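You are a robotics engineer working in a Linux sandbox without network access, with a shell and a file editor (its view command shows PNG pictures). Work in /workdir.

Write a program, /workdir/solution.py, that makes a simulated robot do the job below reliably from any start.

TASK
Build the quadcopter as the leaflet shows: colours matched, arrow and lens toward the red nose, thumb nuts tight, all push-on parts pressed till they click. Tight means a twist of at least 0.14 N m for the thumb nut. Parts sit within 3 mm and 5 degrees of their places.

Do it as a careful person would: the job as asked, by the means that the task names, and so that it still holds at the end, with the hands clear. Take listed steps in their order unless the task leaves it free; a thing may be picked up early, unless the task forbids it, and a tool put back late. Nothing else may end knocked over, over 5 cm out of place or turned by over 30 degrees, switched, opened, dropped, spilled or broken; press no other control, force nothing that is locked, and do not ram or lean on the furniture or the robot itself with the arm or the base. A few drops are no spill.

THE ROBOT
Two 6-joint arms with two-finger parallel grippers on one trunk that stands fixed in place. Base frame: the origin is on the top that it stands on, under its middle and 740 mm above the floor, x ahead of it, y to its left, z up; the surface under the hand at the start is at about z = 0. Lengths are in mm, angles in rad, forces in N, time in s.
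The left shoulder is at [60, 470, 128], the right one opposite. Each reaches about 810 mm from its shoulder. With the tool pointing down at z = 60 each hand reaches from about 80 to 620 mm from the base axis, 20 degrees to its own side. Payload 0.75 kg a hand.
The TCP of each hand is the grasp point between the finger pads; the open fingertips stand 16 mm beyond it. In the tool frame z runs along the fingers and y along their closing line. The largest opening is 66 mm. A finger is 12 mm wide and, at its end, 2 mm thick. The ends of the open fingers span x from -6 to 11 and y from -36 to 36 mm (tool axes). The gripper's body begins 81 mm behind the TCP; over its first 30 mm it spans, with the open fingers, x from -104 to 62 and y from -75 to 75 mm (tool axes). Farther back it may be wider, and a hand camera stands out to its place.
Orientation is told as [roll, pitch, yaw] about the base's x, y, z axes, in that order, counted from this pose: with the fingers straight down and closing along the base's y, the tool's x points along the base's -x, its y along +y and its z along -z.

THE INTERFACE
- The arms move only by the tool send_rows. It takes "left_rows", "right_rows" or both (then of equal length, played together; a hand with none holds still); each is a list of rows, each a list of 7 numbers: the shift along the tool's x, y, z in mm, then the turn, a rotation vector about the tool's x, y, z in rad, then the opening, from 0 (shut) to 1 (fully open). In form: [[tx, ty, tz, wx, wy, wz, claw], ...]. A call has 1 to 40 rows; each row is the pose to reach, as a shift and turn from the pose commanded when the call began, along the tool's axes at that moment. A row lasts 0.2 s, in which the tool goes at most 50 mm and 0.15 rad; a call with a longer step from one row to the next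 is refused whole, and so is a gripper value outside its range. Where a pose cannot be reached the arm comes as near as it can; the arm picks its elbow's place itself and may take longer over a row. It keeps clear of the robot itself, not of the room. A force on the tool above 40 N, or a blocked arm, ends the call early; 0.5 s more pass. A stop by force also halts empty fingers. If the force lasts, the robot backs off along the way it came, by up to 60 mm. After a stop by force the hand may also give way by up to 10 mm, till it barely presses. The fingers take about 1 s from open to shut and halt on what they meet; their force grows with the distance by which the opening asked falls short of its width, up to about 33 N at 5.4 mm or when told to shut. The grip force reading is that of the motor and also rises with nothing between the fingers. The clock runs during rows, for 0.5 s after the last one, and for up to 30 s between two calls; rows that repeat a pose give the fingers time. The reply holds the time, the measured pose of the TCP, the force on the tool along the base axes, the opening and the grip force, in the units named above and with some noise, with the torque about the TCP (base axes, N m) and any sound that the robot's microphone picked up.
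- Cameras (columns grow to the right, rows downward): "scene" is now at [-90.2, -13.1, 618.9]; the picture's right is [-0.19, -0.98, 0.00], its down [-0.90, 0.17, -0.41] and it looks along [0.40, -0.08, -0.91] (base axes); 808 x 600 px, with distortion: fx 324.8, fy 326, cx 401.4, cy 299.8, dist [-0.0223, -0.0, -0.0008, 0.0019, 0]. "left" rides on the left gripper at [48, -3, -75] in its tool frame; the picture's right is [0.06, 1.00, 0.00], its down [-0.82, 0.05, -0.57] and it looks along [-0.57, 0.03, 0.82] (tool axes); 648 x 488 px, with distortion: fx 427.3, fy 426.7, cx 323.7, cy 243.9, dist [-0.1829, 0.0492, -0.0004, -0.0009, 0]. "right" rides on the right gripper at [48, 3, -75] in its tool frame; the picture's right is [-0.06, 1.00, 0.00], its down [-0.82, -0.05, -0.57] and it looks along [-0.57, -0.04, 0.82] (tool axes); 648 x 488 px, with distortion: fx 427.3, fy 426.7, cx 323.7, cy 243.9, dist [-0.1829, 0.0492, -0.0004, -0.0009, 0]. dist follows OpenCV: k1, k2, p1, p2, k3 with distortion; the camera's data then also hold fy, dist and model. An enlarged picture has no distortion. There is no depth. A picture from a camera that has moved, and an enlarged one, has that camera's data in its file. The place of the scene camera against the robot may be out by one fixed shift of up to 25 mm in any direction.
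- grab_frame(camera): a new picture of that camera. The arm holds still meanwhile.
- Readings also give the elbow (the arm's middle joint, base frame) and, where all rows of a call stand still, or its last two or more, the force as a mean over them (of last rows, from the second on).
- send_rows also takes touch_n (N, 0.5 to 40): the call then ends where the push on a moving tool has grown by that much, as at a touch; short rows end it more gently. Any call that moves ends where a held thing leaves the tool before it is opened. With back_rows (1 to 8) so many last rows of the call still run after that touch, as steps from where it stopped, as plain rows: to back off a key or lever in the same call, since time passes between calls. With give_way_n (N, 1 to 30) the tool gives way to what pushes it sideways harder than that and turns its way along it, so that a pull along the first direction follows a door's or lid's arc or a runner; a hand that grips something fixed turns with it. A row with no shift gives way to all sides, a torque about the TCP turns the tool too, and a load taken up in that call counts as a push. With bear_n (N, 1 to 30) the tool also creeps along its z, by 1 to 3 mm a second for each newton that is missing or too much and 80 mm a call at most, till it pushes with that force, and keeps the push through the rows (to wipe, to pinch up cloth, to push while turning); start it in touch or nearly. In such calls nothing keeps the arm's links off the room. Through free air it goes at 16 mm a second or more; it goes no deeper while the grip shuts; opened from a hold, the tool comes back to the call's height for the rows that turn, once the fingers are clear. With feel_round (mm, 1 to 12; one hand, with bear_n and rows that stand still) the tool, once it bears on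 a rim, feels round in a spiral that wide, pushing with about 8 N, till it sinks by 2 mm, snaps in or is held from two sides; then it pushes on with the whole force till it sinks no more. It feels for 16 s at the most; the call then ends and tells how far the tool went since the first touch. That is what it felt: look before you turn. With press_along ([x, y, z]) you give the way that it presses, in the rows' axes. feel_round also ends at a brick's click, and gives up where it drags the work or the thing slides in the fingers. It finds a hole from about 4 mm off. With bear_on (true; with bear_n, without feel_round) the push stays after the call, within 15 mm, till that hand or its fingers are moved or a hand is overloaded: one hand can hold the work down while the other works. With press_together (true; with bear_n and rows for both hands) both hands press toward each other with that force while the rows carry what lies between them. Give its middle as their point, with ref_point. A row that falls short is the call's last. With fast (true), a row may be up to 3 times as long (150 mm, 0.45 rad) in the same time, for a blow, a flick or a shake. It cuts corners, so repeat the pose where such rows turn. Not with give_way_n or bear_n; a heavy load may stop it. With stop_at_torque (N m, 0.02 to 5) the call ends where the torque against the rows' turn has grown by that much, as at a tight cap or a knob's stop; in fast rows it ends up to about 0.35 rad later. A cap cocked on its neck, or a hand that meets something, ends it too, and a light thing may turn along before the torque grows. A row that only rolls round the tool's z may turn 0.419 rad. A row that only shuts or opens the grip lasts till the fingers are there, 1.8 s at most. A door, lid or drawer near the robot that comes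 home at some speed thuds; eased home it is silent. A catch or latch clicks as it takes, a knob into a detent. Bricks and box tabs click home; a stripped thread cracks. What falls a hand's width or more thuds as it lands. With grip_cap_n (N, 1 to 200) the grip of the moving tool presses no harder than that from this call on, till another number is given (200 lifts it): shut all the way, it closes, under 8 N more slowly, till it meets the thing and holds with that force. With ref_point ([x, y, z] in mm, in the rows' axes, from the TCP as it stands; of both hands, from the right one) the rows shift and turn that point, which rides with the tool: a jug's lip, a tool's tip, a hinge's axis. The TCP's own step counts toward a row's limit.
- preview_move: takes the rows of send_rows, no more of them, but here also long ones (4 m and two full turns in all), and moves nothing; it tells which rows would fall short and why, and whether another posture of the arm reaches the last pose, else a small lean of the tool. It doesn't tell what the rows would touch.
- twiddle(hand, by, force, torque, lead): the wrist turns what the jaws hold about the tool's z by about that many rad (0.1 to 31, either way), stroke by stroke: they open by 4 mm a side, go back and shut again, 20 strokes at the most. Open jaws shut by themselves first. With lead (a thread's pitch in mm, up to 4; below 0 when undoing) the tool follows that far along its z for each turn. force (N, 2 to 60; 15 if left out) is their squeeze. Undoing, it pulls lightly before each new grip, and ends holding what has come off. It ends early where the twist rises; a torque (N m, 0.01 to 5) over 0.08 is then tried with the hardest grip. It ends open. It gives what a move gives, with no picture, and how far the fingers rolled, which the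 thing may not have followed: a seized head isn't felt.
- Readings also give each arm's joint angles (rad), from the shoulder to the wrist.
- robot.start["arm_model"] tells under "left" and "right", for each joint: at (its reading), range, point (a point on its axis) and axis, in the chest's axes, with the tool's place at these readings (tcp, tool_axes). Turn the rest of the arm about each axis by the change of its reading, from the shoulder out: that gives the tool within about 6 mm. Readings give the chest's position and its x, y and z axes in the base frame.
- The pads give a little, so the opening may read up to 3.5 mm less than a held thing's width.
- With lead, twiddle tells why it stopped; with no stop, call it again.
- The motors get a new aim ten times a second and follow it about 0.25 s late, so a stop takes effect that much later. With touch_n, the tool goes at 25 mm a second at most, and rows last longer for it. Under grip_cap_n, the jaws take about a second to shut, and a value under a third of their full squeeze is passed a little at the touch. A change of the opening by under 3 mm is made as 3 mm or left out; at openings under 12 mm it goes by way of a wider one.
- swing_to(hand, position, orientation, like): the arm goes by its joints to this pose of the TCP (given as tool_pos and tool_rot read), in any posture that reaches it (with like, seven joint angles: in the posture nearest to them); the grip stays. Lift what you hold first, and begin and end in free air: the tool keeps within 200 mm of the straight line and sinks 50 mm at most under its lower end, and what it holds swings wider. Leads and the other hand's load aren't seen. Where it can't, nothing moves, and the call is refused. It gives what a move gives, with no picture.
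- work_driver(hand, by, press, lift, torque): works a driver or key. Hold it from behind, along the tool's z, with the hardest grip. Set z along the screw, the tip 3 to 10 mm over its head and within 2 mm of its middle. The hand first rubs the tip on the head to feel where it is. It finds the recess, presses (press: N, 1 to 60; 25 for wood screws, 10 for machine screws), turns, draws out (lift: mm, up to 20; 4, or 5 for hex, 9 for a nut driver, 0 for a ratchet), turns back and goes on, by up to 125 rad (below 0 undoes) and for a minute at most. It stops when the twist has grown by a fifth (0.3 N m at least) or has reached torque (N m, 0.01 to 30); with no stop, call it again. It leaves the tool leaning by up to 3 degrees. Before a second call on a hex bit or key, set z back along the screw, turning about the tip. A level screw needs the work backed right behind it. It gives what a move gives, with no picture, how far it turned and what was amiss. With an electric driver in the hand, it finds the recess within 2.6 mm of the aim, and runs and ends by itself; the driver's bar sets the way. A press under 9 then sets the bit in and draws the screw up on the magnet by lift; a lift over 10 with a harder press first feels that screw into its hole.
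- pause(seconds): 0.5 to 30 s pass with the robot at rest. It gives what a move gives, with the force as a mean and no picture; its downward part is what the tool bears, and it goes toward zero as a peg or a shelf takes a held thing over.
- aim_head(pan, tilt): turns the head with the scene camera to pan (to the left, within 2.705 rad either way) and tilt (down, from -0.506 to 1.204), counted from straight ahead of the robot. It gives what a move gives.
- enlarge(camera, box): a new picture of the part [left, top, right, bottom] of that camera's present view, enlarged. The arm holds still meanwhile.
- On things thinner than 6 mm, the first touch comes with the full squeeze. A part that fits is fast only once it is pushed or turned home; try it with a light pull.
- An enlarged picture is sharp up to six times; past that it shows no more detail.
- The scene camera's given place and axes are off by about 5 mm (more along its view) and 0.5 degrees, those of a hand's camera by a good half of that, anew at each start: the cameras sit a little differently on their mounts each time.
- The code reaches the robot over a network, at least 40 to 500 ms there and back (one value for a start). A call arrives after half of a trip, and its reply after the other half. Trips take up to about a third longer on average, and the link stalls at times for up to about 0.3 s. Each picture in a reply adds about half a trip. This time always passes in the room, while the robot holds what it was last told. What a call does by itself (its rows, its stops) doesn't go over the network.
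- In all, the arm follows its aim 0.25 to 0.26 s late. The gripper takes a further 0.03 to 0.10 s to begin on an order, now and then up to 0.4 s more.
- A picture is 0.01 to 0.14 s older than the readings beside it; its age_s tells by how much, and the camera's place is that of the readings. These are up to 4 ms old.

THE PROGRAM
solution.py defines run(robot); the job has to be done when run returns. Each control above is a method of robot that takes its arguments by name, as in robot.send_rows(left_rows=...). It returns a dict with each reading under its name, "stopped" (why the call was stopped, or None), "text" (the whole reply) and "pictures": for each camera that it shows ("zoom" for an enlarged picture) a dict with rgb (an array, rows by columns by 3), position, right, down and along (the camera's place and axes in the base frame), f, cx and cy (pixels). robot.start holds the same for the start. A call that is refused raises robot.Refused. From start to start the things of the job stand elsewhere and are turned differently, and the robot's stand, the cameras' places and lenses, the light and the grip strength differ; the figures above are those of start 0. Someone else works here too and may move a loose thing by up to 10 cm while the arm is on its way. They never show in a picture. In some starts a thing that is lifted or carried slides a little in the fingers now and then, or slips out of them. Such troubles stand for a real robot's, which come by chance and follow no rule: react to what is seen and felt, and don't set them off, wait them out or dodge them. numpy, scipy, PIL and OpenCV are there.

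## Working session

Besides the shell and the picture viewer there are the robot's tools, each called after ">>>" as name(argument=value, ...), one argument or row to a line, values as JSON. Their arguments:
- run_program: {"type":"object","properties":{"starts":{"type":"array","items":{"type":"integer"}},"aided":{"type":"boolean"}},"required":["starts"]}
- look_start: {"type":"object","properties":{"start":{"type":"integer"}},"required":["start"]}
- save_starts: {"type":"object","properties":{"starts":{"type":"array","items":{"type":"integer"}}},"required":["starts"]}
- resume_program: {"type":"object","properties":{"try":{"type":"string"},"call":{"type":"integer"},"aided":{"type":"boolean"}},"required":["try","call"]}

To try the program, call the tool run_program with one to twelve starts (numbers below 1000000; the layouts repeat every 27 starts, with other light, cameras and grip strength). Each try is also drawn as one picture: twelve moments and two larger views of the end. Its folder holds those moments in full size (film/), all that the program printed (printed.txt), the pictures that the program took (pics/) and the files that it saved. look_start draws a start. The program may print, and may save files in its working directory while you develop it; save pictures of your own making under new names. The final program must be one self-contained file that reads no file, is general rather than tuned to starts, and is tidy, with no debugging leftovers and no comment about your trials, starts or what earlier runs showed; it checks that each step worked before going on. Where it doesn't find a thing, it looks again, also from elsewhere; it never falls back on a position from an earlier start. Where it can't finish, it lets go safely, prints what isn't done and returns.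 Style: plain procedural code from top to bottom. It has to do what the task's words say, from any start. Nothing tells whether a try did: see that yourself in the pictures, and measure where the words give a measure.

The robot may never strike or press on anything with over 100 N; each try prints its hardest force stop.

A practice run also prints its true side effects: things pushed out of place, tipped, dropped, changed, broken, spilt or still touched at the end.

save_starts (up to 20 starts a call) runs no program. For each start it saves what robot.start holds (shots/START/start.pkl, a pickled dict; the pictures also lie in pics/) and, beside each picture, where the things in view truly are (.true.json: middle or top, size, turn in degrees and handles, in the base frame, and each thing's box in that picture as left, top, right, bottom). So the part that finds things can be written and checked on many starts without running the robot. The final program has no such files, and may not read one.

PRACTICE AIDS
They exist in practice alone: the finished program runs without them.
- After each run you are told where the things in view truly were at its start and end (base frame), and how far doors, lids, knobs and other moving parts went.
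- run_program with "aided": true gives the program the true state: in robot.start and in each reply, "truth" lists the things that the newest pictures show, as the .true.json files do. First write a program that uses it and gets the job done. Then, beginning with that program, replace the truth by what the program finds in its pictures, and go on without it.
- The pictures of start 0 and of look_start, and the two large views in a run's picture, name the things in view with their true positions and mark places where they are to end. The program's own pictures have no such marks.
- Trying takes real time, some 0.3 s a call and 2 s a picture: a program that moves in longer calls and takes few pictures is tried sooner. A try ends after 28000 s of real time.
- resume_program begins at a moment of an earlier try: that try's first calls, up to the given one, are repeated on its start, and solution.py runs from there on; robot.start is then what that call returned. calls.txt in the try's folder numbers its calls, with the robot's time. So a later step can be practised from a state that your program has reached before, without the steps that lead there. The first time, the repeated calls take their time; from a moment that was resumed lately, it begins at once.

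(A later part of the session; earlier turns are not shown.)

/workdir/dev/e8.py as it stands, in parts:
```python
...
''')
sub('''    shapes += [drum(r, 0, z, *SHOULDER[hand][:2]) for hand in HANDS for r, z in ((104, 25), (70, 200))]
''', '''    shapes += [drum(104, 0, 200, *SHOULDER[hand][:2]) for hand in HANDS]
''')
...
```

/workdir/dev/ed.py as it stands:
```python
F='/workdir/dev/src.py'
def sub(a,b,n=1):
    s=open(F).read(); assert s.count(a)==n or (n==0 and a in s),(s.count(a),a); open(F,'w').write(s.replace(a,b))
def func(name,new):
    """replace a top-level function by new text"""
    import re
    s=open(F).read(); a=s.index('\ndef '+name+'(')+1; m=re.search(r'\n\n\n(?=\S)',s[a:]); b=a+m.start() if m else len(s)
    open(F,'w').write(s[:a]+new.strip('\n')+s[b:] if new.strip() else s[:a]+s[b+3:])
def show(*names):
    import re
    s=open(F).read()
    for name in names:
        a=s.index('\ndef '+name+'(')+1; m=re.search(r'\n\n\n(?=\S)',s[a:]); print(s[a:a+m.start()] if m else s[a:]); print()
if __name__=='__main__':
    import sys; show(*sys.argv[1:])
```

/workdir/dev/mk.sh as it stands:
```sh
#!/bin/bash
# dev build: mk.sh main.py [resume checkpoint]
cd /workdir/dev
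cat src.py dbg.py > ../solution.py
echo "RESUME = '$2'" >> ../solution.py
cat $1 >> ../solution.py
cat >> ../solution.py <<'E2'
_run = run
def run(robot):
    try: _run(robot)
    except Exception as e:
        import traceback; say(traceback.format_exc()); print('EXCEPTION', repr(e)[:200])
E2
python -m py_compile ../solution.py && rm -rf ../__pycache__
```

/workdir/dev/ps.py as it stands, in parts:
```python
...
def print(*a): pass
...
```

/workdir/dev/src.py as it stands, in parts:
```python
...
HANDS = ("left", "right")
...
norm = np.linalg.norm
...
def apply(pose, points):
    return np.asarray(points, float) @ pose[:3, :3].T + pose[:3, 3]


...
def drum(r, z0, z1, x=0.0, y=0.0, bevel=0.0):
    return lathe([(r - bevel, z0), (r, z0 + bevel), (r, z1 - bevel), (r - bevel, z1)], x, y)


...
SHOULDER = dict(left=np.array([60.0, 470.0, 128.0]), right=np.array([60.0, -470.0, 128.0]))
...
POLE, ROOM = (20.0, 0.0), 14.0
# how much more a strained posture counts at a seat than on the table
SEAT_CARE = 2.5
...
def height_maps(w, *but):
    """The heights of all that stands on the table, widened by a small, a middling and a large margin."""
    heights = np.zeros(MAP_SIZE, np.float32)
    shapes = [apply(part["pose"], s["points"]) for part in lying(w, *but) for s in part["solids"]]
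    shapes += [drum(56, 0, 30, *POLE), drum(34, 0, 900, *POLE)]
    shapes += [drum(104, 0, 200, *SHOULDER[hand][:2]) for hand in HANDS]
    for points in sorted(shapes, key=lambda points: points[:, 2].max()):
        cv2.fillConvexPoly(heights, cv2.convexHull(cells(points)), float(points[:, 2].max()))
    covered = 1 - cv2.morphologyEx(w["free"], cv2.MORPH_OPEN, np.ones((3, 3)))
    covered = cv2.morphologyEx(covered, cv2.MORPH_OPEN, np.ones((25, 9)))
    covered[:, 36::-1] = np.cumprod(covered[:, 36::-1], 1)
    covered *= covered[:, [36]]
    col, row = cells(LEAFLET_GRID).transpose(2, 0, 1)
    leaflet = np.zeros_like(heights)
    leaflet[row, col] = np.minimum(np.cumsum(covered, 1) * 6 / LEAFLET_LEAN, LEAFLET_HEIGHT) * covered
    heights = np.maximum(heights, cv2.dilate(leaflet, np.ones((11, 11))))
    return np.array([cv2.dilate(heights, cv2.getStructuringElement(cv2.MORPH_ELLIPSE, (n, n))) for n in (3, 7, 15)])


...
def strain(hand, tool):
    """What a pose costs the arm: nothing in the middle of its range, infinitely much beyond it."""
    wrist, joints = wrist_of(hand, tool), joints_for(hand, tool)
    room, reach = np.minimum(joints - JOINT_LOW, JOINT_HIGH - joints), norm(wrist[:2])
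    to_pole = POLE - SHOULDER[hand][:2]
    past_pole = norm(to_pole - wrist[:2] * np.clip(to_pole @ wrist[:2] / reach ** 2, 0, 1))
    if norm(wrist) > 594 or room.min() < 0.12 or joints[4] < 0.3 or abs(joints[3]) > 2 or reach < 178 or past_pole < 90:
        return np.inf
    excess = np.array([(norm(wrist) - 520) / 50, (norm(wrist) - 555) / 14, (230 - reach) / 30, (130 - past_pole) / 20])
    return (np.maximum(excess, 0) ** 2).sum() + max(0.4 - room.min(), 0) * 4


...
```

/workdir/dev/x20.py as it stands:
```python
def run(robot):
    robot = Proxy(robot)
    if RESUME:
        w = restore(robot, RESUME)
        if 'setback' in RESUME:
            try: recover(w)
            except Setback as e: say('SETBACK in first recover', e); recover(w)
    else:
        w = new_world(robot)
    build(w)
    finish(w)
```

```bash
cd /workdir/dev; python - <<'E'
from ed import *
sub('''    shapes += [drum(104, 0, 200, *SHOULDER[hand][:2]) for hand in HANDS]
''','''    shapes += [drum(r, 0, z, *SHOULDER[hand][:2]) for hand in HANDS for r, z in ((104, 25), (70, 200))]
''')
sub('''    excess = np.array([(norm(wrist) - 520) / 50, (norm(wrist) - 555) / 14, (230 - reach) / 30, (130 - past_pole) / 20])
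''','''    off_base = (norm(apply(tool, FLANKS)[:, :2] - SHOULDER[hand][:2], axis=1) - OFF_BASE).min()
    excess = np.array([(norm(wrist) - 520) / 50, (norm(wrist) - 555) / 14, (230 - reach) / 30, (130 - past_pole) / 20,
                       (10 - off_base) / 5])
''')
sub('''# how much more a strained''','''# points on the gripper, and how far the robot keeps them from the axis of the arm's base
FLANKS, OFF_BASE = [(0, 0, -30), *product((-20, 20), (-80, 80), [-70])], np.array([158, 103, 103, 103, 103])
# how much more a strained''')
E
cat >> pv5.py <<'E'
c=np.array([(norm(apply(t, FLANKS)[:, :2] - SHOULDER['right'][:2], axis=1) - OFF_BASE).min() for t in T]); print(np.sort(c[bad])[-10:], np.sort(c[~bad])[:30])
E
python pv5.py | tail -3; timeout 550 python ps.py 1 4 2>&1 | cut -c1-220 | grep -v "\[\] \[\]"
```

```text
106 160 missed [ 8.  4. 24. 28. 36.  6.] fp 20
112 160 missed [ 4. 24. 28. 36.] fp 25
[-3.5 -3.2 -3.1 -3.  -2.3 -1.8 -0.3  0.   0.4  6.5] [-12.8 -11.2  -9.9  -9.1  -7.5  -7.2  -7.2  -5.6  -5.4  -5.4  -5.3  -4.8  -4.2  -3.3  -2.8  -2.4  -2.1  -1.9   0.2   0.6   0.9   1.6   1.7   2.    2.2   3.1   3.2   3.4   3.5   3.7]
012_start4 s1 ok carries 8 t 9 [] ['carry orange arm 40.0 left [303.   93.   19.3] [337.5 ', 'carry orange arm 40.0 right [152.2  73.6  19.4] [  77.', 'carry antenna 16.5 left [578.  275.6   7.6] [433.8 243', 'fetch purp
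044_start31 s1 ok carries 9 t 10 [] ['carry antenna 16.5 left [579.2 276.2   7.6] [433.8 243']
044_start32 s1 ok carries 5 t 4 [] ['carry battery 15.6 right [ 205.2 -461.6   13. ] [ 310.', 'carry camera 15.0 right [ 178.6 -402.2   11. ] [ 310. ']
044_start35 s1 ok carries 7 t 9 [] ['carry purple arm 10.2 left [191.2 415.   19.6] [247. 3']
044_start36 s1 ok carries 7 t 8 [] ['carry antenna 18.7 left [97.1 78.4  7.6] [ 126.2 -123.']
044_start38 s1 ok carries 5 t 5 [] ['carry antenna 16.5 left [250.3 506.9   7.7] [310. 377.']
044_start41 s1 ok carries 7 t 9 [] ['carry purple arm 15.8 left [159.9 349.7  19.5] [270.  ']
012_start3 s2 ok carries 10 t 11 [] ['carry controller 12.9 left [499.8 -49.6   6.7] [410. 1']
012_start4 s2 ok carries 9 t 11 [] ['carry antenna 16.5 left [582.  266.2   7.6] [433.8 263']
044_start30 s2 ok carries 10 t 11 [] ['carry controller 12.8 left [500.2 -48.9   6.7] [410. 1']
044_start31 s2 ok carries 9 t 10 [] ['carry antenna 16.5 left [583.2 266.8   7.6] [433.8 263']
044_start32 s2 ok carries 4 t 4 [] ['carry camera 29.0 right [ 167.  -396.9   11. ] [ 290. ']
044_start38 s2 ok carries 5 t 8 [] ['carry antenna 16.5 left [247.1 505.8   7.7] [310. 377.']
044_start41 s2 ok carries 8 t 7 [] ['carry purple arm 9.5 left [178.6 341.4  19.5] [317.5 2']
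044_start42 s2 ok carries 7 t 7 [] ['carry antenna 19.5 right [124.3  48.5   7.7] [ 153.8 -']
012_start4 s3 ok carries 7 t 11 [] ['carry antenna 18.8 left [596.5 269.5   7.6] [433.8 263']
044_start30 s3 ok carries 5 t 7 [] ['fetch orange propeller 3 9.7 right lean 20.1 [ 369.2 -']
044_start32 s3 ok carries 4 t 5 [] ['carry camera 19.6 right [ 173.9 -399.    11. ] [ 285.4']
044_start33 s3 ok carries 7 t 9 [] ['carry orange arm 40.0 left [236.4 150.8  19.4] [297.5 ']
044_start36 s3 ok carries 6 t 10 [] ['carry antenna 18.5 left [102.5  83.4   7.6] [ 170. -11', 'carry orange propeller 11.4 right [ 291.1 -428.4    8.', 'fetch orange propeller 3 11.4 right lean 20.1 [ 310.  ']
044_start38 s3 ok carries 6 t 12 [] ['carry purple propeller 11.1 right [ 408.  -287.     8.', 'fetch purple propeller 2 11.1 right lean 20.1 [ 410.  ']
044_start41 s3 ok carries 6 t 9 [] ['carry purple arm 12.6 left [167.2 345.3  19.5] [227. 2']
044_start42 s3 ok carries 8 t 8 [] ['carry antenna 16.7 right [133.5  62.1   7.7] [ 207. -1']
```

```bash
cd /workdir/dev; ./mk.sh x20.py
```

```text
(no output)
```

>>> run_program(
  starts=[45,49,50,52,53,6,27,34,37,40,43,44],
)

```text
start 45: the program ran to its end; ended at 2286 s after 1410 calls; force stops 0; side effects: none; picture: runs/049_start45/film.png
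truly, at the start (base frame, mm): drone body middle [251.0, -58.0, 15.0], turned 179.0 degrees; motor arm middle [182.0, 233.0, 19.0], turned 115.0 degrees; motor arm middle [236.0, 381.0, 19.0], turned 119.0 degrees; motor arm middle [385.0, 176.0, 19.0], turned 60.0 degrees; motor arm middle [340.0, 333.0, 19.0], turned 72.0 degrees; top deck middle [374.0, 501.0, 7.0], turned 158.0 degrees; flight controller middle [377.0, -94.0, 7.0], turned 152.0 degrees; canopy middle [154.0, -97.0, 12.0], turned 53.0 degrees; battery pack middle [230.0, -213.0, 13.0], turned -179.0 degrees; drone camera middle [304.0, -302.0, 11.0], turned 34.0 degrees; antenna middle [582.0, 417.0, 8.0], turned -77.0 degrees; propeller middle [457.0, -187.0, 9.0], turned 32.0 degrees; propeller middle [408.0, -378.0, 9.0], turned 107.0 degrees; propeller middle [604.0, -230.0, 9.0], turned -37.0 degrees; propeller middle [447.0, -249.0, 9.0], turned 2.0 degrees; thumb nut middle [346.0, 79.0, 7.0], turned -60.0 degrees
truly, at the end (base frame, mm): drone body middle [208.0, 38.0, 15.0], turned -161.0 degrees; motor arm middle [181.0, -51.0, 22.0], turned -113.0 degrees; motor arm middle [287.0, -14.0, 22.0], turned -27.0 degrees; motor arm middle [248.0, 96.0, 22.0], turned 67.0 degrees; motor arm middle [141.0, 56.0, 22.0], turned 157.0 degrees; top deck middle [220.0, 5.0, 24.0], turned -161.0 degrees; canopy middle [214.0, 22.0, 33.0], turned -70.0 degrees; battery pack middle [231.0, -26.0, 34.0], turned 20.0 degrees; drone camera middle [197.0, 69.0, 32.0], turned -159.0 degrees; antenna middle [242.0, -59.0, 44.0], turned -114.0 degrees; propeller middle [169.0, -77.0, 45.0], turned -52.0 degrees; propeller middle [114.0, 67.0, 45.0], turned 128.0 degrees; propeller middle [259.0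, 123.0, 45.0], turned 68.0 degrees; propeller middle [313.0, -27.0, 45.0], turned -57.0 degrees; thumb nut middle [171.0, 43.0, 27.0], turned 59.0 degrees; thumb nut middle [235.0, 66.0, 27.0], turned -131.0 degrees
The quadcopter is built.

start 49: the program ran to its end; ended at 2022 s after 1509 calls; force stops 0; side effects: none; picture: runs/049_start49/film.png
truly, at the start (base frame, mm): drone body middle [247.0, 50.0, 15.0], turned -6.0 degrees; motor arm middle [139.0, 191.0, 19.0], turned 121.0 degrees; motor arm middle [183.0, 336.0, 19.0], turned 110.0 degrees; motor arm middle [276.0, 208.0, 19.0], turned 77.0 degrees; motor arm middle [312.0, 338.0, 19.0], turned 118.0 degrees; top deck middle [537.0, 310.0, 7.0], turned -17.0 degrees; flight controller middle [418.0, -415.0, 7.0], turned -26.0 degrees; canopy middle [173.0, -105.0, 12.0], turned -149.0 degrees; battery pack middle [194.0, -385.0, 13.0], turned -158.0 degrees; drone camera middle [410.0, -278.0, 11.0], turned -143.0 degrees; antenna middle [343.0, 16.0, 8.0], turned 60.0 degrees; propeller middle [520.0, -480.0, 9.0], turned -148.0 degrees; propeller middle [385.0, -35.0, 9.0], turned 176.0 degrees; propeller middle [383.0, -217.0, 9.0], turned -14.0 degrees; propeller middle [506.0, -323.0, 9.0], turned -52.0 degrees; thumb nut middle [142.0, 34.0, 7.0], turned -57.0 degrees
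truly, at the end (base frame, mm): drone body middle [217.0, -49.0, 15.0], turned 0.0 degrees; motor arm middle [161.0, -90.0, 22.0], turned -133.0 degrees; motor arm middle [161.0, 26.0, 22.0], turned 134.0 degrees; motor arm middle [273.0, 26.0, 22.0], turned 47.0 degrees; motor arm middle [275.0, -88.0, 22.0], turned -42.0 degrees; top deck middle [218.0, -14.0, 24.0], turned 0.0 degrees; canopy middle [218.0, -32.0, 33.0], turned -90.0 degrees; battery pack middle [217.0, 18.0, 34.0], turned -180.0 degrees; drone camera middle [218.0, -82.0, 32.0], turned 0.0 degrees; antenna middle [217.0, 53.0, 44.0], turned 90.0 degrees; propeller middle [142.0, -111.0, 45.0], turned 47.0 degrees; propeller middle [297.0, -107.0, 45.0], turned 167.0 degrees; propeller middle [293.0, 47.0, 45.0], turned 18.0 degrees; propeller middle [141.0, 46.0, 45.0], turned 135.0 degrees; thumb nut middle [251.0, -66.0, 27.0], turned -126.0 degrees; thumb nut middle [184.0, 2.0, 27.0], turned -63.0 degrees
arm: the orange arm does not sit right
propeller: the purple propeller is not where it was
propeller: the purple propeller is not where it was
The quadcopter is built.

start 50: the program ran to its end; ended at 1894 s after 1351 calls; force stops 0; side effects: none; picture: runs/049_start50/film.png
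truly, at the start (base frame, mm): drone body middle [333.0, -66.0, 15.0], turned 2.0 degrees; motor arm middle [220.0, 169.0, 19.0], turned 56.0 degrees; motor arm middle [255.0, 317.0, 19.0], turned 88.0 degrees; motor arm middle [426.0, 169.0, 19.0], turned 79.0 degrees; motor arm middle [352.0, 211.0, 19.0], turned 73.0 degrees; top deck middle [458.0, 25.0, 7.0], turned 0.0 degrees; flight controller middle [225.0, 26.0, 7.0], turned -111.0 degrees; canopy middle [427.0, -111.0, 12.0], turned 28.0 degrees; battery pack middle [271.0, -341.0, 13.0], turned 143.0 degrees; drone camera middle [531.0, -275.0, 11.0], turned -84.0 degrees; antenna middle [308.0, 74.0, 8.0], turned 109.0 degrees; propeller middle [142.0, -208.0, 9.0], turned -81.0 degrees; propeller middle [441.0, -291.0, 9.0], turned 84.0 degrees; propeller middle [361.0, -236.0, 9.0], turned 31.0 degrees; propeller middle [497.0, -413.0, 9.0], turned 67.0 degrees; thumb nut middle [275.0, -417.0, 7.0], turned -35.0 degrees
truly, at the end (base frame, mm): drone body middle [203.0, -39.0, 15.0], turned -1.0 degrees; motor arm middle [260.0, 36.0, 22.0], turned 47.0 degrees; motor arm middle [148.0, 37.0, 22.0], turned 132.0 degrees; motor arm middle [146.0, -78.0, 22.0], turned -133.0 degrees; motor arm middle [260.0, -78.0, 22.0], turned -43.0 degrees; top deck middle [203.0, -3.0, 24.0], turned -1.0 degrees; canopy middle [203.0, -21.0, 33.0], turned 179.0 degrees; battery pack middle [204.0, 29.0, 34.0], turned 178.0 degrees; drone camera middle [202.0, -71.0, 32.0], turned -1.0 degrees; antenna middle [204.0, 64.0, 44.0], turned 10.0 degrees; propeller middle [280.0, 57.0, 45.0], turned 46.0 degrees; propeller middle [128.0, 59.0, 45.0], turned -49.0 degrees; propeller middle [126.0, -100.0, 45.0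], turned -43.0 degrees; propeller middle [281.0, -98.0, 45.0], turned -43.0 degrees; thumb nut middle [168.0, -55.0, 27.0], turned 157.0 degrees; thumb nut middle [237.0, 12.0, 27.0], turned -131.0 degrees
arm: the antenna is not where it was
The quadcopter is built.

start 52: the program ran to its end; ended at 2548 s after 1721 calls; force stops 0; side effects: none; picture: runs/049_start52/film.png
truly, at the start (base frame, mm): drone body middle [233.0, 41.0, 15.0], turned 125.0 degrees; motor arm middle [253.0, 200.0, 19.0], turned 122.0 degrees; motor arm middle [236.0, 382.0, 19.0], turned 111.0 degrees; motor arm middle [369.0, 254.0, 19.0], turned 89.0 degrees; motor arm middle [380.0, 405.0, 19.0], turned 96.0 degrees; top deck middle [473.0, 276.0, 7.0], turned 6.0 degrees; flight controller middle [437.0, 16.0, 7.0], turned 171.0 degrees; canopy middle [614.0, -301.0, 12.0], turned -8.0 degrees; battery pack middle [56.0, -206.0, 13.0], turned -143.0 degrees; drone camera middle [271.0, -127.0, 11.0], turned -142.0 degrees; antenna middle [491.0, 97.0, 8.0], turned -50.0 degrees; propeller middle [367.0, -3.0, 9.0], turned -102.0 degrees; propeller middle [396.0, -289.0, 9.0], turned 88.0 degrees; propeller middle [370.0, -397.0, 9.0], turned -5.0 degrees; propeller middle [490.0, -439.0, 9.0], turned 113.0 degrees; thumb nut middle [360.0, 144.0, 7.0], turned 78.0 degrees
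truly, at the end (base frame, mm): drone body middle [247.0, 10.0, 15.0], turned 100.0 degrees; motor arm middle [297.0, -39.0, 22.0], turned -34.0 degrees; motor arm middle [183.0, -58.0, 22.0], turned -128.0 degrees; motor arm middle [164.0, 54.0, 22.0], turned 145.0 degrees; motor arm middle [276.0, 73.0, 22.0], turned 56.0 degrees; top deck middle [213.0, 4.0, 24.0], turned 100.0 degrees; canopy middle [230.0, 7.0, 33.0], turned 9.0 degrees; battery pack middle [181.0, -2.0, 34.0], turned 99.0 degrees; drone camera middle [280.0, 15.0, 32.0], turned 99.0 degrees; antenna middle [146.0, -8.0, 44.0], turned 172.0 degrees; propeller middle [140.0, 70.0, 45.0], turned -36.0 degrees; propeller middle [292.0, 97.0, 45.0], turned 56.0 degrees; propeller middle [321.0, -55.0, 45.0], turned -34.0 degrees; propeller middle [165.0, -81.0, 45.0], turned -38.0 degrees; thumb nut middle [258.0, 46.0, 27.0], turned 106.0 degrees; thumb nut middle [191.0, 35.0, 27.0], turned -97.0 degrees
controller: the controller is not where it was
controller: the controller is not where it was
battery: the left hand is held up
battery: the left hand is held up
battery: the left hand is held up
battery: the left hand is held up
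battery: the battery does not sit right
battery: the battery is not to be seen on the table
battery: the left hand is held up
battery: the battery does not sit right
The quadcopter is built.

start 53: the program ran to its end; ended at 1855 s after 1330 calls; force stops 0; side effects: none; picture: runs/049_start53/film.png
truly, at the start (base frame, mm): drone body middle [287.0, 91.0, 15.0], turned 113.0 degrees; motor arm middle [155.0, 215.0, 19.0], turned 65.0 degrees; motor arm middle [246.0, 401.0, 19.0], turned 98.0 degrees; motor arm middle [327.0, 268.0, 19.0], turned 78.0 degrees; motor arm middle [400.0, 297.0, 19.0], turned 89.0 degrees; top deck middle [518.0, 430.0, 7.0], turned -144.0 degrees; flight controller middle [370.0, -108.0, 7.0], turned -120.0 degrees; canopy middle [433.0, -129.0, 12.0], turned -162.0 degrees; battery pack middle [124.0, -217.0, 13.0], turned 170.0 degrees; drone camera middle [276.0, -225.0, 11.0], turned -64.0 degrees; antenna middle [421.0, 180.0, 8.0], turned -149.0 degrees; propeller middle [236.0, -138.0, 9.0], turned 54.0 degrees; propeller middle [439.0, -333.0, 9.0], turned 87.0 degrees; propeller middle [471.0, 30.0, 9.0], turned 174.0 degrees; propeller middle [189.0, -396.0, 9.0], turned 82.0 degrees; thumb nut middle [307.0, -437.0, 7.0], turned 149.0 degrees
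truly, at the end (base frame, mm): drone body middle [218.0, 17.0, 15.0], turned -170.0 degrees; motor arm middle [268.0, 67.0, 22.0], turned 54.0 degrees; motor arm middle [286.0, -47.0, 22.0], turned -37.0 degrees; motor arm middle [174.0, -65.0, 22.0], turned -128.0 degrees; motor arm middle [155.0, 48.0, 22.0], turned 142.0 degrees; top deck middle [223.0, -17.0, 24.0], turned -170.0 degrees; canopy middle [221.0, 0.0, 33.0], turned -81.0 degrees; battery pack middle [229.0, -49.0, 34.0], turned -170.0 degrees; drone camera middle [212.0, 50.0, 32.0], turned -170.0 degrees; antenna middle [235.0, -84.0, 44.0], turned -49.0 degrees; propeller middle [156.0, -88.0, 45.0], turned -37.0 degrees; propeller middle [132.0, 66.0, 45.0], turned -38.0 degrees; propeller middle [285.0, 90.0, 45.0], turned -7.0 degrees; propeller middle [309.0, -64.0, 45.0], turned -6.0 degrees; thumb nut middle [260.0, -27.0, 27.0], turned -123.0 degrees; thumb nut middle [182.0, 28.0, 27.0], turned 49.0 degrees
arm: the purple arm slipped out of the fingers
nut: the nut is not where it was
nut: the nut is not where it was
The quadcopter is built.

start 6: the program ran to its end; ended at 1015 s after 583 calls; force stops 0; side effects: none; picture: runs/049_start6/film.png
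truly, at the start (base frame, mm): drone body middle [212.0, 16.0, 15.0], turned -85.0 degrees; motor arm middle [233.0, 154.0, 19.0], turned 109.0 degrees; motor arm middle [233.0, 271.0, 19.0], turned 72.0 degrees; motor arm middle [424.0, 152.0, 19.0], turned 57.0 degrees; motor arm middle [292.0, 193.0, 19.0], turned 87.0 degrees; top deck middle [462.0, 294.0, 7.0], turned -74.0 degrees; flight controller middle [370.0, 10.0, 7.0], turned 137.0 degrees; canopy middle [411.0, -189.0, 12.0], turned -28.0 degrees; battery pack middle [128.0, -91.0, 13.0], turned -59.0 degrees; drone camera middle [273.0, -497.0, 11.0], turned -66.0 degrees; antenna middle [152.0, 147.0, 8.0], turned -19.0 degrees; propeller middle [215.0, -313.0, 9.0], turned 119.0 degrees; propeller middle [283.0, -170.0, 9.0], turned -122.0 degrees; propeller middle [315.0, -305.0, 9.0], turned 63.0 degrees; propeller middle [423.0, -548.0, 9.0], turned -36.0 degrees; thumb nut middle [312.0, -43.0, 7.0], turned 44.0 degrees
truly, at the end (base frame, mm): drone body middle [213.0, 15.0, 15.0], turned -86.0 degrees; motor arm middle [323.0, 387.0, 12.0], turned 2.0 degrees; motor arm middle [177.0, -45.0, 22.0], turned -130.0 degrees; motor arm middle [283.0, 77.0, 22.0], turned 48.0 degrees; top deck middle [462.0, 294.0, 7.0], turned -74.0 degrees; flight controller middle [370.0, 199.0, 7.0], turned 90.0 degrees; canopy middle [411.0, -189.0, 12.0], turned -28.0 degrees; battery pack middle [111.0, -180.0, 13.0], turned -90.0 degrees; drone camera middle [273.0, -497.0, 11.0], turned -66.0 degrees; antenna middle [112.0, 159.0, 23.0], turned -180.0 degrees; propeller middle [215.0, -313.0, 9.0], turned 119.0 degrees; propeller middle [449.0, -278.0, 9.0], turned -180.0 degrees; propeller middle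 [315.0, -305.0, 9.0], turned 63.0 degrees; propeller middle [423.0, -548.0, 9.0], turned -36.0 degrees; thumb nut middle [350.0, 139.0, 7.0], turned 49.0 degrees; thumb nut middle [462.0, -117.0, 7.0], turned 58.0 degrees
arm: the orange arm slipped out of the fingers
arm: the orange arm is not to be seen on the table
arm: the orange arm does not sit right
arm: the orange arm is not to be seen on the table
arm: the orange arm does not sit right
arm: the orange arm is not to be seen on the table
arm: the orange arm does not sit right
arm: the orange arm is not to be seen on the table
arm: the orange arm does not sit right
Not done: arm, deck, nut, nut, nut, nut, controller, canopy, battery, camera, antenna, propeller, propeller, propeller, propeller

start 27: the program ran to its end; ended at 1933 s after 1433 calls; force stops 0; side effects: none; picture: runs/049_start27/film.png
truly, at the start (base frame, mm): drone body middle [252.0, -108.0, 15.0], turned -107.0 degrees; motor arm middle [169.0, 251.0, 19.0], turned 90.0 degrees; motor arm middle [221.0, 121.0, 19.0], turned 78.0 degrees; motor arm middle [259.0, 291.0, 19.0], turned 104.0 degrees; top deck middle [370.0, 213.0, 7.0], turned -177.0 degrees; flight controller middle [220.0, -245.0, 7.0], turned -118.0 degrees; canopy middle [383.0, -108.0, 12.0], turned -154.0 degrees; battery pack middle [219.0, -314.0, 13.0], turned -58.0 degrees; drone camera middle [157.0, -335.0, 11.0], turned 19.0 degrees; propeller middle [274.0, -598.0, 9.0], turned 107.0 degrees; propeller middle [237.0, -451.0, 9.0], turned 145.0 degrees; propeller middle [331.0, -520.0, 9.0], turned -78.0 degrees; propeller middle [383.0, -410.0, 9.0], turned -158.0 degrees; thumb nut middle [315.0, -226.0, 7.0], turned 107.0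 degrees; thumb nut middle [272.0, -263.0, 7.0], turned 161.0 degrees; quadcopter leaflet middle [551.0, -71.0, 133.0], turned -91.0 degrees
truly, at the end (base frame, mm): drone body middle [220.0, 26.0, 15.0], turned 180.0 degrees; motor arm middle [278.0, 66.0, 22.0], turned 44.0 degrees; motor arm middle [276.0, -49.0, 22.0], turned -47.0 degrees; motor arm middle [162.0, -47.0, 22.0], turned -137.0 degrees; motor arm middle [164.0, 67.0, 22.0], turned 132.0 degrees; top deck middle [220.0, -9.0, 24.0], turned 179.0 degrees; flight controller middle [220.0, 8.0, 28.0], turned 179.0 degrees; canopy middle [220.0, 8.0, 33.0], turned 179.0 degrees; battery pack middle [219.0, -42.0, 34.0], turned -1.0 degrees; drone camera middle [220.0, 59.0, 32.0], turned 180.0 degrees; antenna middle [219.0, -77.0, 44.0], turned -92.0 degrees; propeller middle [299.0, 86.0, 45.0], turned -135.0 degrees; propeller middle [296.0, -70.0, 45.0], turned -77.0 degrees; propeller middle [141.0, -67.0, 45.0], turned 43.0 degrees; propeller middle [145.0, 88.0, 45.0], turned 132.0 degrees; thumb nut middle [186.0, -25.0, 27.0], turned 67.0 degrees
The quadcopter is built.

start 34: the program ran to its end; ended at 1844 s after 1364 calls; force stops 0; side effects: none; picture: runs/049_start34/film.png
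truly, at the start (base frame, mm): drone body middle [172.0, 27.0, 15.0], turned 16.0 degrees; motor arm middle [223.0, 246.0, 19.0], turned 63.0 degrees; motor arm middle [250.0, 392.0, 19.0], turned 115.0 degrees; motor arm middle [377.0, 233.0, 19.0], turned 80.0 degrees; motor arm middle [320.0, 399.0, 19.0], turned 99.0 degrees; top deck middle [492.0, 420.0, 7.0], turned 10.0 degrees; flight controller middle [314.0, 143.0, 7.0], turned 159.0 degrees; canopy middle [259.0, -237.0, 12.0], turned -15.0 degrees; battery pack middle [116.0, -178.0, 13.0], turned 101.0 degrees; drone camera middle [457.0, -122.0, 11.0], turned -75.0 degrees; antenna middle [456.0, 231.0, 8.0], turned -147.0 degrees; propeller middle [272.0, 6.0, 9.0], turned 100.0 degrees; propeller middle [645.0, -300.0, 9.0], turned 146.0 degrees; propeller middle [243.0, -348.0, 9.0], turned 21.0 degrees; propeller middle [381.0, -319.0, 9.0], turned -34.0 degrees; thumb nut middle [353.0, -10.0, 7.0], turned 145.0 degrees
truly, at the end (base frame, mm): drone body middle [236.0, 17.0, 15.0], turned 169.0 degrees; motor arm middle [301.0, 46.0, 22.0], turned 33.0 degrees; motor arm middle [276.0, -67.0, 22.0], turned -59.0 degrees; motor arm middle [165.0, -43.0, 22.0], turned -147.0 degrees; motor arm middle [188.0, 69.0, 22.0], turned 123.0 degrees; top deck middle [229.0, -17.0, 24.0], turned 168.0 degrees; canopy middle [232.0, 1.0, 33.0], turned -11.0 degrees; battery pack middle [222.0, -48.0, 34.0], turned 169.0 degrees; drone camera middle [242.0, 50.0, 32.0], turned 169.0 degrees; antenna middle [215.0, -83.0, 44.0], turned -163.0 degrees; propeller middle [141.0, -59.0, 45.0], turned -147.0 degrees; propeller middle [291.0, -92.0, 45.0], turned -29.0 degrees; propeller middle [325.0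, 62.0, 45.0], turned -146.0 degrees; propeller middle [172.0, 93.0, 45.0], turned -88.0 degrees; thumb nut middle [259.0, -39.0, 27.0], turned 50.0 degrees; thumb nut middle [272.0, 27.0, 27.0], turned 124.0 degrees
The quadcopter is built.

start 37: the program ran to its end; ended at 2483 s after 1595 calls; force stops 0; side effects: none; picture: runs/049_start37/film.png
truly, at the start (base frame, mm): drone body middle [294.0, -59.0, 15.0], turned -9.0 degrees; motor arm middle [222.0, 131.0, 19.0], turned 109.0 degrees; motor arm middle [228.0, 254.0, 19.0], turned 115.0 degrees; motor arm middle [399.0, 94.0, 19.0], turned 101.0 degrees; motor arm middle [319.0, 315.0, 19.0], turned 110.0 degrees; top deck middle [455.0, 350.0, 7.0], turned -151.0 degrees; flight controller middle [48.0, -228.0, 7.0], turned 27.0 degrees; canopy middle [349.0, -578.0, 12.0], turned 22.0 degrees; battery pack middle [445.0, -190.0, 13.0], turned 7.0 degrees; drone camera middle [132.0, -312.0, 11.0], turned 47.0 degrees; antenna middle [182.0, 363.0, 8.0], turned 25.0 degrees; propeller middle [414.0, -86.0, 9.0], turned -155.0 degrees; propeller middle [485.0, -339.0, 9.0], turned -107.0 degrees; propeller middle [504.0, 46.0, 9.0], turned -89.0 degrees; propeller middle [219.0, -470.0, 9.0], turned 143.0 degrees; thumb nut middle [288.0, -258.0, 7.0], turned 178.0 degrees
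truly, at the end (base frame, mm): drone body middle [250.0, -32.0, 15.0], turned 95.0 degrees; motor arm middle [170.0, 19.0, 22.0], turned 141.0 degrees; motor arm middle [180.0, -94.0, 22.0], turned -132.0 degrees; motor arm middle [295.0, -84.0, 22.0], turned -39.0 degrees; motor arm middle [284.0, 29.0, 22.0], turned 52.0 degrees; top deck middle [216.0, -35.0, 24.0], turned 95.0 degrees; canopy middle [233.0, -34.0, 33.0], turned 5.0 degrees; battery pack middle [183.0, -38.0, 34.0], turned -85.0 degrees; drone camera middle [283.0, -30.0, 32.0], turned 94.0 degrees; antenna middle [148.0, -41.0, 44.0], turned -157.0 degrees; propeller middle [148.0, 37.0, 45.0], turned 141.0 degrees; propeller middle [160.0, -115.0, 45.0], turned 110.0 degrees; propeller middle [317.0, -103.0, 45.0], turned 171.0 degrees; propeller middle [302.0, 52.0, 45.0], turned 83.0 degrees; thumb nut middle [202.0, -70.0, 27.0], turned 87.0 degrees; thumb nut middle [264.0, 4.0, 27.0], turned 21.0 degrees
arm: the nut is not where it was
arm: the nut is not where it was
arm: the body slipped out of the fingers
arm: the purple arm does not sit right
The quadcopter is built.

start 40: the program ran to its end; ended at 1898 s after 1402 calls; force stops 0; side effects: none; picture: runs/049_start40/film.png
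truly, at the start (base frame, mm): drone body middle [148.0, -54.0, 15.0], turned 143.0 degrees; motor arm middle [196.0, 131.0, 19.0], turned 76.0 degrees; motor arm middle [164.0, 293.0, 19.0], turned 99.0 degrees; motor arm middle [300.0, 155.0, 19.0], turned 86.0 degrees; motor arm middle [216.0, 247.0, 19.0], turned 88.0 degrees; top deck middle [438.0, 162.0, 7.0], turned 40.0 degrees; flight controller middle [430.0, 9.0, 7.0], turned 19.0 degrees; canopy middle [371.0, -164.0, 12.0], turned -56.0 degrees; battery pack middle [516.0, -478.0, 13.0], turned 41.0 degrees; drone camera middle [298.0, -397.0, 11.0], turned 116.0 degrees; propeller middle [385.0, -282.0, 9.0], turned 7.0 degrees; propeller middle [407.0, -377.0, 9.0], turned 167.0 degrees; propeller middle [364.0, 2.0, 9.0], turned 111.0 degrees; propeller middle [227.0, -451.0, 9.0], turned 81.0 degrees; thumb nut middle [510.0, 6.0, 7.0], turned 20.0 degrees; thumb nut middle [317.0, -459.0, 7.0], turned -59.0 degrees
truly, at the end (base frame, mm): drone body middle [231.0, -39.0, 15.0], turned 5.0 degrees; motor arm middle [280.0, 41.0, 22.0], turned 52.0 degrees; motor arm middle [168.0, 31.0, 22.0], turned 139.0 degrees; motor arm middle [178.0, -84.0, 22.0], turned -128.0 degrees; motor arm middle [292.0, -72.0, 22.0], turned -37.0 degrees; top deck middle [227.0, -4.0, 24.0], turned 5.0 degrees; canopy middle [229.0, -22.0, 33.0], turned -175.0 degrees; battery pack middle [224.0, 28.0, 34.0], turned -175.0 degrees; drone camera middle [233.0, -72.0, 32.0], turned 5.0 degrees; antenna middle [221.0, 63.0, 44.0], turned 94.0 degrees; propeller middle [160.0, -107.0, 45.0], turned -130.0 degrees; propeller middle [315.0, -90.0, 45.0], turned -37.0 degrees; propeller middle [298.0, 63.0, 45.0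], turned 51.0 degrees; propeller middle [146.0, 50.0, 45.0], turned -41.0 degrees
The quadcopter is built.

start 43: the program ran to its end; ended at 2115 s after 1495 calls; force stops 0; side effects: none; picture: runs/049_start43/film.png
truly, at the start (base frame, mm): drone body middle [404.0, 0.0, 15.0], turned 164.0 degrees; motor arm middle [259.0, 138.0, 19.0], turned 82.0 degrees; motor arm middle [373.0, 276.0, 19.0], turned 90.0 degrees; motor arm middle [362.0, 160.0, 19.0], turned 68.0 degrees; motor arm middle [280.0, 291.0, 19.0], turned 66.0 degrees; top deck middle [510.0, 255.0, 7.0], turned 145.0 degrees; canopy middle [80.0, -128.0, 12.0], turned -146.0 degrees; battery pack middle [284.0, -2.0, 13.0], turned 172.0 degrees; drone camera middle [186.0, -207.0, 11.0], turned 15.0 degrees; antenna middle [92.0, 71.0, 8.0], turned 75.0 degrees; propeller middle [331.0, -383.0, 9.0], turned -150.0 degrees; propeller middle [373.0, -196.0, 9.0], turned 161.0 degrees; propeller middle [490.0, -312.0, 9.0], turned -73.0 degrees; propeller middle [614.0, -347.0, 9.0], turned -25.0 degrees; thumb nut middle [365.0, -143.0, 7.0], turned 73.0 degrees; thumb nut middle [434.0, -292.0, 7.0], turned 144.0 degrees
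truly, at the end (base frame, mm): drone body middle [245.0, -21.0, 15.0], turned 95.0 degrees; motor arm middle [291.0, -74.0, 22.0], turned -38.0 degrees; motor arm middle [279.0, 40.0, 22.0], turned 52.0 degrees; motor arm middle [166.0, 29.0, 22.0], turned 142.0 degrees; motor arm middle [175.0, -82.0, 22.0], turned -133.0 degrees; top deck middle [210.0, -23.0, 24.0], turned 95.0 degrees; canopy middle [227.0, -22.0, 33.0], turned -176.0 degrees; battery pack middle [178.0, -26.0, 34.0], turned 95.0 degrees; drone camera middle [278.0, -18.0, 32.0], turned 95.0 degrees; antenna middle [143.0, -29.0, 44.0], turned -177.0 degrees; propeller middle [143.0, 47.0, 45.0], turned 141.0 degrees; propeller middle [297.0, 63.0, 45.0], turned -129.0 degrees; propeller middle [314.0, -91.0, 45.0], turned -159.0 degrees; propeller middle [155.0, -104.0, 45.0], turned 136.0 degrees; thumb nut middle [259.0, 15.0, 27.0], turned -21.0 degrees; thumb nut middle [264.0, -53.0, 27.0], turned 74.0 degrees
deck: the deck slipped out of the fingers
battery: the battery slipped out of the fingers
The quadcopter is built.

start 44: the program ran to its end; ended at 2413 s after 1652 calls; force stops 0; side effects: none; picture: runs/049_start44/film.png
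truly, at the start (base frame, mm): drone body middle [439.0, 195.0, 15.0], turned -105.0 degrees; motor arm middle [166.0, 174.0, 19.0], turned 116.0 degrees; motor arm middle [217.0, 384.0, 19.0], turned 113.0 degrees; motor arm middle [282.0, 244.0, 19.0], turned 107.0 degrees; motor arm middle [359.0, 335.0, 19.0], turned 87.0 degrees; top deck middle [480.0, 370.0, 7.0], turned 54.0 degrees; flight controller middle [308.0, 50.0, 7.0], turned -35.0 degrees; canopy middle [241.0, -155.0, 12.0], turned -42.0 degrees; battery pack middle [352.0, -322.0, 13.0], turned -118.0 degrees; drone camera middle [433.0, -464.0, 11.0], turned 156.0 degrees; antenna middle [266.0, 125.0, 8.0], turned 13.0 degrees; propeller middle [226.0, -262.0, 9.0], turned 62.0 degrees; propeller middle [151.0, -98.0, 9.0], turned 132.0 degrees; propeller middle [387.0, -95.0, 9.0], turned 178.0 degrees; propeller middle [353.0, -57.0, 9.0], turned 6.0 degrees; thumb nut middle [435.0, 28.0, 7.0], turned 11.0 degrees
truly, at the end (base frame, mm): drone body middle [260.0, -33.0, 15.0], turned 96.0 degrees; motor arm middle [179.0, 14.0, 22.0], turned 143.0 degrees; motor arm middle [192.0, -97.0, 22.0], turned -131.0 degrees; motor arm middle [308.0, -85.0, 22.0], turned -36.0 degrees; motor arm middle [293.0, 29.0, 22.0], turned 53.0 degrees; top deck middle [225.0, -37.0, 24.0], turned 96.0 degrees; canopy middle [242.0, -35.0, 33.0], turned 6.0 degrees; battery pack middle [193.0, -41.0, 34.0], turned 97.0 degrees; drone camera middle [293.0, -30.0, 32.0], turned 96.0 degrees; antenna middle [158.0, -45.0, 44.0], turned -115.0 degrees; propeller middle [156.0, 32.0, 45.0], turned -37.0 degrees; propeller middle [172.0, -119.0, 45.0], turned -42.0 degrees; propeller middle [331.0, -102.0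, 45.0], turned 144.0 degrees; propeller middle [310.0, 52.0, 45.0], turned -127.0 degrees; thumb nut middle [213.0, -73.0, 27.0], turned -93.0 degrees; thumb nut middle [280.0, -65.0, 27.0], turned 124.0 degrees
arm: the nut is not to be seen on the table
The quadcopter is built.
```

```bash
cd /workdir/dev; for s in 6 37 43 53; do echo "== $s"; grep -n -B7 -A6 "left the tool" ../runs/049_start$s/dbg.txt | cut -c1-230 | grep -v "observe"; done
```

```text
== 6
164-[353] CHECK purple arm False q 0.76 off seat [-0.26  0.29  0.4   0.83 -0.27  0.26]
165-[353] CHECKPOINT arm2 cpu 30 real 259
166-[353] ===== fetch orange arm 3 2.9 left lean 20.05 [329.98 358.25  19.62]
167-[356]   match orange arm [(0.69, 0)]
170-[367] closed 17.0 30.1 [ 0.7   0.41 -0.27  0.24 -0.01  0.03]
171:[368] send_rows TEXT stopped in row 3 (left hand): the held thing left the tool; the commanded pose is now the measured one ['stopped in row 3 (left hand): the held thing left the tool; the commanded pose is now the measured o
172-[368]    STOP left [319.2, 354.8, 67.2] [-0.061, 0.27, -0.021] [2.1, 0.0, 1.0] [0.321, 0.065, 0.0, 2.086, 0.145, 1.237, 0.243] rows 3
173-[368] SETBACK arm 3 the orange arm slipped out of the fingers
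174-[368] CHECKPOINT setback cpu 30 real 266
175-[401] SETBACK arm 3 the orange arm is not to be seen on the table
176-[401] CHECKPOINT setback cpu 38 real 294
== 37
24-[79] ===== carry body 0.0 right [295.69 -59.32  14.65] [232. -15.]
25-[84]   match body [(0.57, -98)]
29-[92] closed 58.9 32.8 [-0.26 -0.08  0.42  0.06 -0.02  0.05]
30-[95] grip body q 0.81 1 change [ 0.09 -0.04  0.1   0.09 -0.03  0.01] open 58.9
31:[96] send_rows TEXT stopped in row 14 (right hand): the held thing left the tool; the commanded pose is now the measured one ['heard: thud', 'stopped in row 14 (right hand): the held thing left the tool; the commanded pose is n
32-[96]    STOP right [233.1, -83.5, 143.0] [0.011, 0.009, 2.501] [0.4, 1.2, 1.3] [1.152, 0.251, 0.0, 1.525, -0.007, 1.379, -1.347] rows 21
33-[96] SETBACK arm 0 the body slipped out of the fingers
34-[96] CHECKPOINT setback cpu 22 real 123
35-[102] ===== carry body 0.0 right [ 251.1  -124.64   14.41] [232. -15.]
36-[107]   match body [(0.4, -50)]
== 43
150-[287] CHECK orange arm False q 0.91 off seat [ 0.41 -0.68 -0.51 -0.21  0.04  0.16]
151-[287] CHECKPOINT arm3 cpu 23 real 221
152-[287] ===== fetch deck None 0.0 left lean 0.0 [514.02 257.47   6.99]
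153-[291]   match deck [(0.65, 54)]
156-[301] closed 34.6 32.5 [-0.07  0.09  0.17 -0.05 -0.35  0.43]
157:[302] send_rows TEXT stopped in row 3 (left hand): the held thing left the tool; the commanded pose is now the measured one ['stopped in row 3 (left hand): the held thing left the tool; the commanded pose is now the measured o
158-[302]    STOP left [520.8, 272.8, 61.9] [-0.019, -0.018, -2.171] [7.4, -3.3, 2.0] [0.4, 0.592, 0.0, 1.255, 0.014, 1.318, -1.777] rows 3
159-[302] SETBACK deck None the deck slipped out of the fingers
160-[302] CHECKPOINT setback cpu 23 real 230
161-[311] ===== fetch deck None 0.1 left lean 0.0 [513.76 263.79   6.99]
162-[315]   match deck [(0.54, 53)]
--
533-[1095] CHECK canopy True q 0.88 off seat [-0.29  0.02  1.01  0.1   0.1  -0.38]
534-[1095] CHECKPOINT canopyNone cpu 65 real 1059
535-[1095] ===== fetch battery None 0.7 left lean 0.0 [169.64 178.94  13.02]
536-[1099]   match battery [(0.78, 0)]
539-[1109] closed 28.8 33.1 [-0.01  0.68  0.79 -0.16 -0.22 -0.06]
540:[1110] send_rows TEXT stopped in row 3 (left hand): the held thing left the tool; the commanded pose is now the measured one ['stopped in row 3 (left hand): the held thing left the tool; the commanded pose is now the measured 
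541-[1110]    STOP left [172.1, 180.9, 70.4] [0.028, 0.017, 0.019] [-1.0, 2.2, 0.1] [1.196, 0.005, 0.0, 2.119, 0.009, 1.049, 1.21] rows 3
542-[1110] SETBACK battery None the battery slipped out of the fingers
543-[1110] CHECKPOINT setback cpu 66 real 1067
544-[1118] ===== fetch battery None 0.7 left lean 0.0 [166.84 182.97  13.  ]
545-[1121]   match battery [(0.87, 0)]
== 53
84-[188] CHECK orange arm False q 0.91 off seat [ 0.34 -0.59 -1.07 -0.69 -0.21 -0.19]
85-[188] CHECKPOINT arm1 cpu 19 real 157
86-[188] ===== fetch purple arm 2 4.4 left lean 9.74 [248.43 401.91  19.47]
87-[191]   match purple arm [(0.7, 97)]
90-[200] closed 16.7 33.0 [ 0.53 -0.71  0.24 -0.06 -0.06  0.27]
91:[201] send_rows TEXT stopped in row 3 (left hand): the held thing left the tool; the commanded pose is now the measured one ['stopped in row 3 (left hand): the held thing left the tool; the commanded pose is now the measured on
92-[201]    STOP left [244.8, 388.1, 67.9] [0.044, -0.273, 1.745] [1.1, -1.2, 1.5] [0.581, -0.202, 0.0, 2.391, -0.178, 1.178, 2.419] rows 3
93-[201] SETBACK arm 2 the purple arm slipped out of the fingers
94-[201] CHECKPOINT setback cpu 20 real 164
95-[209] ===== fetch purple arm 2 4.6 left lean 9.74 [246.18 399.02  19.55]
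96-[213]   match purple arm [(0.84, 95)]
```

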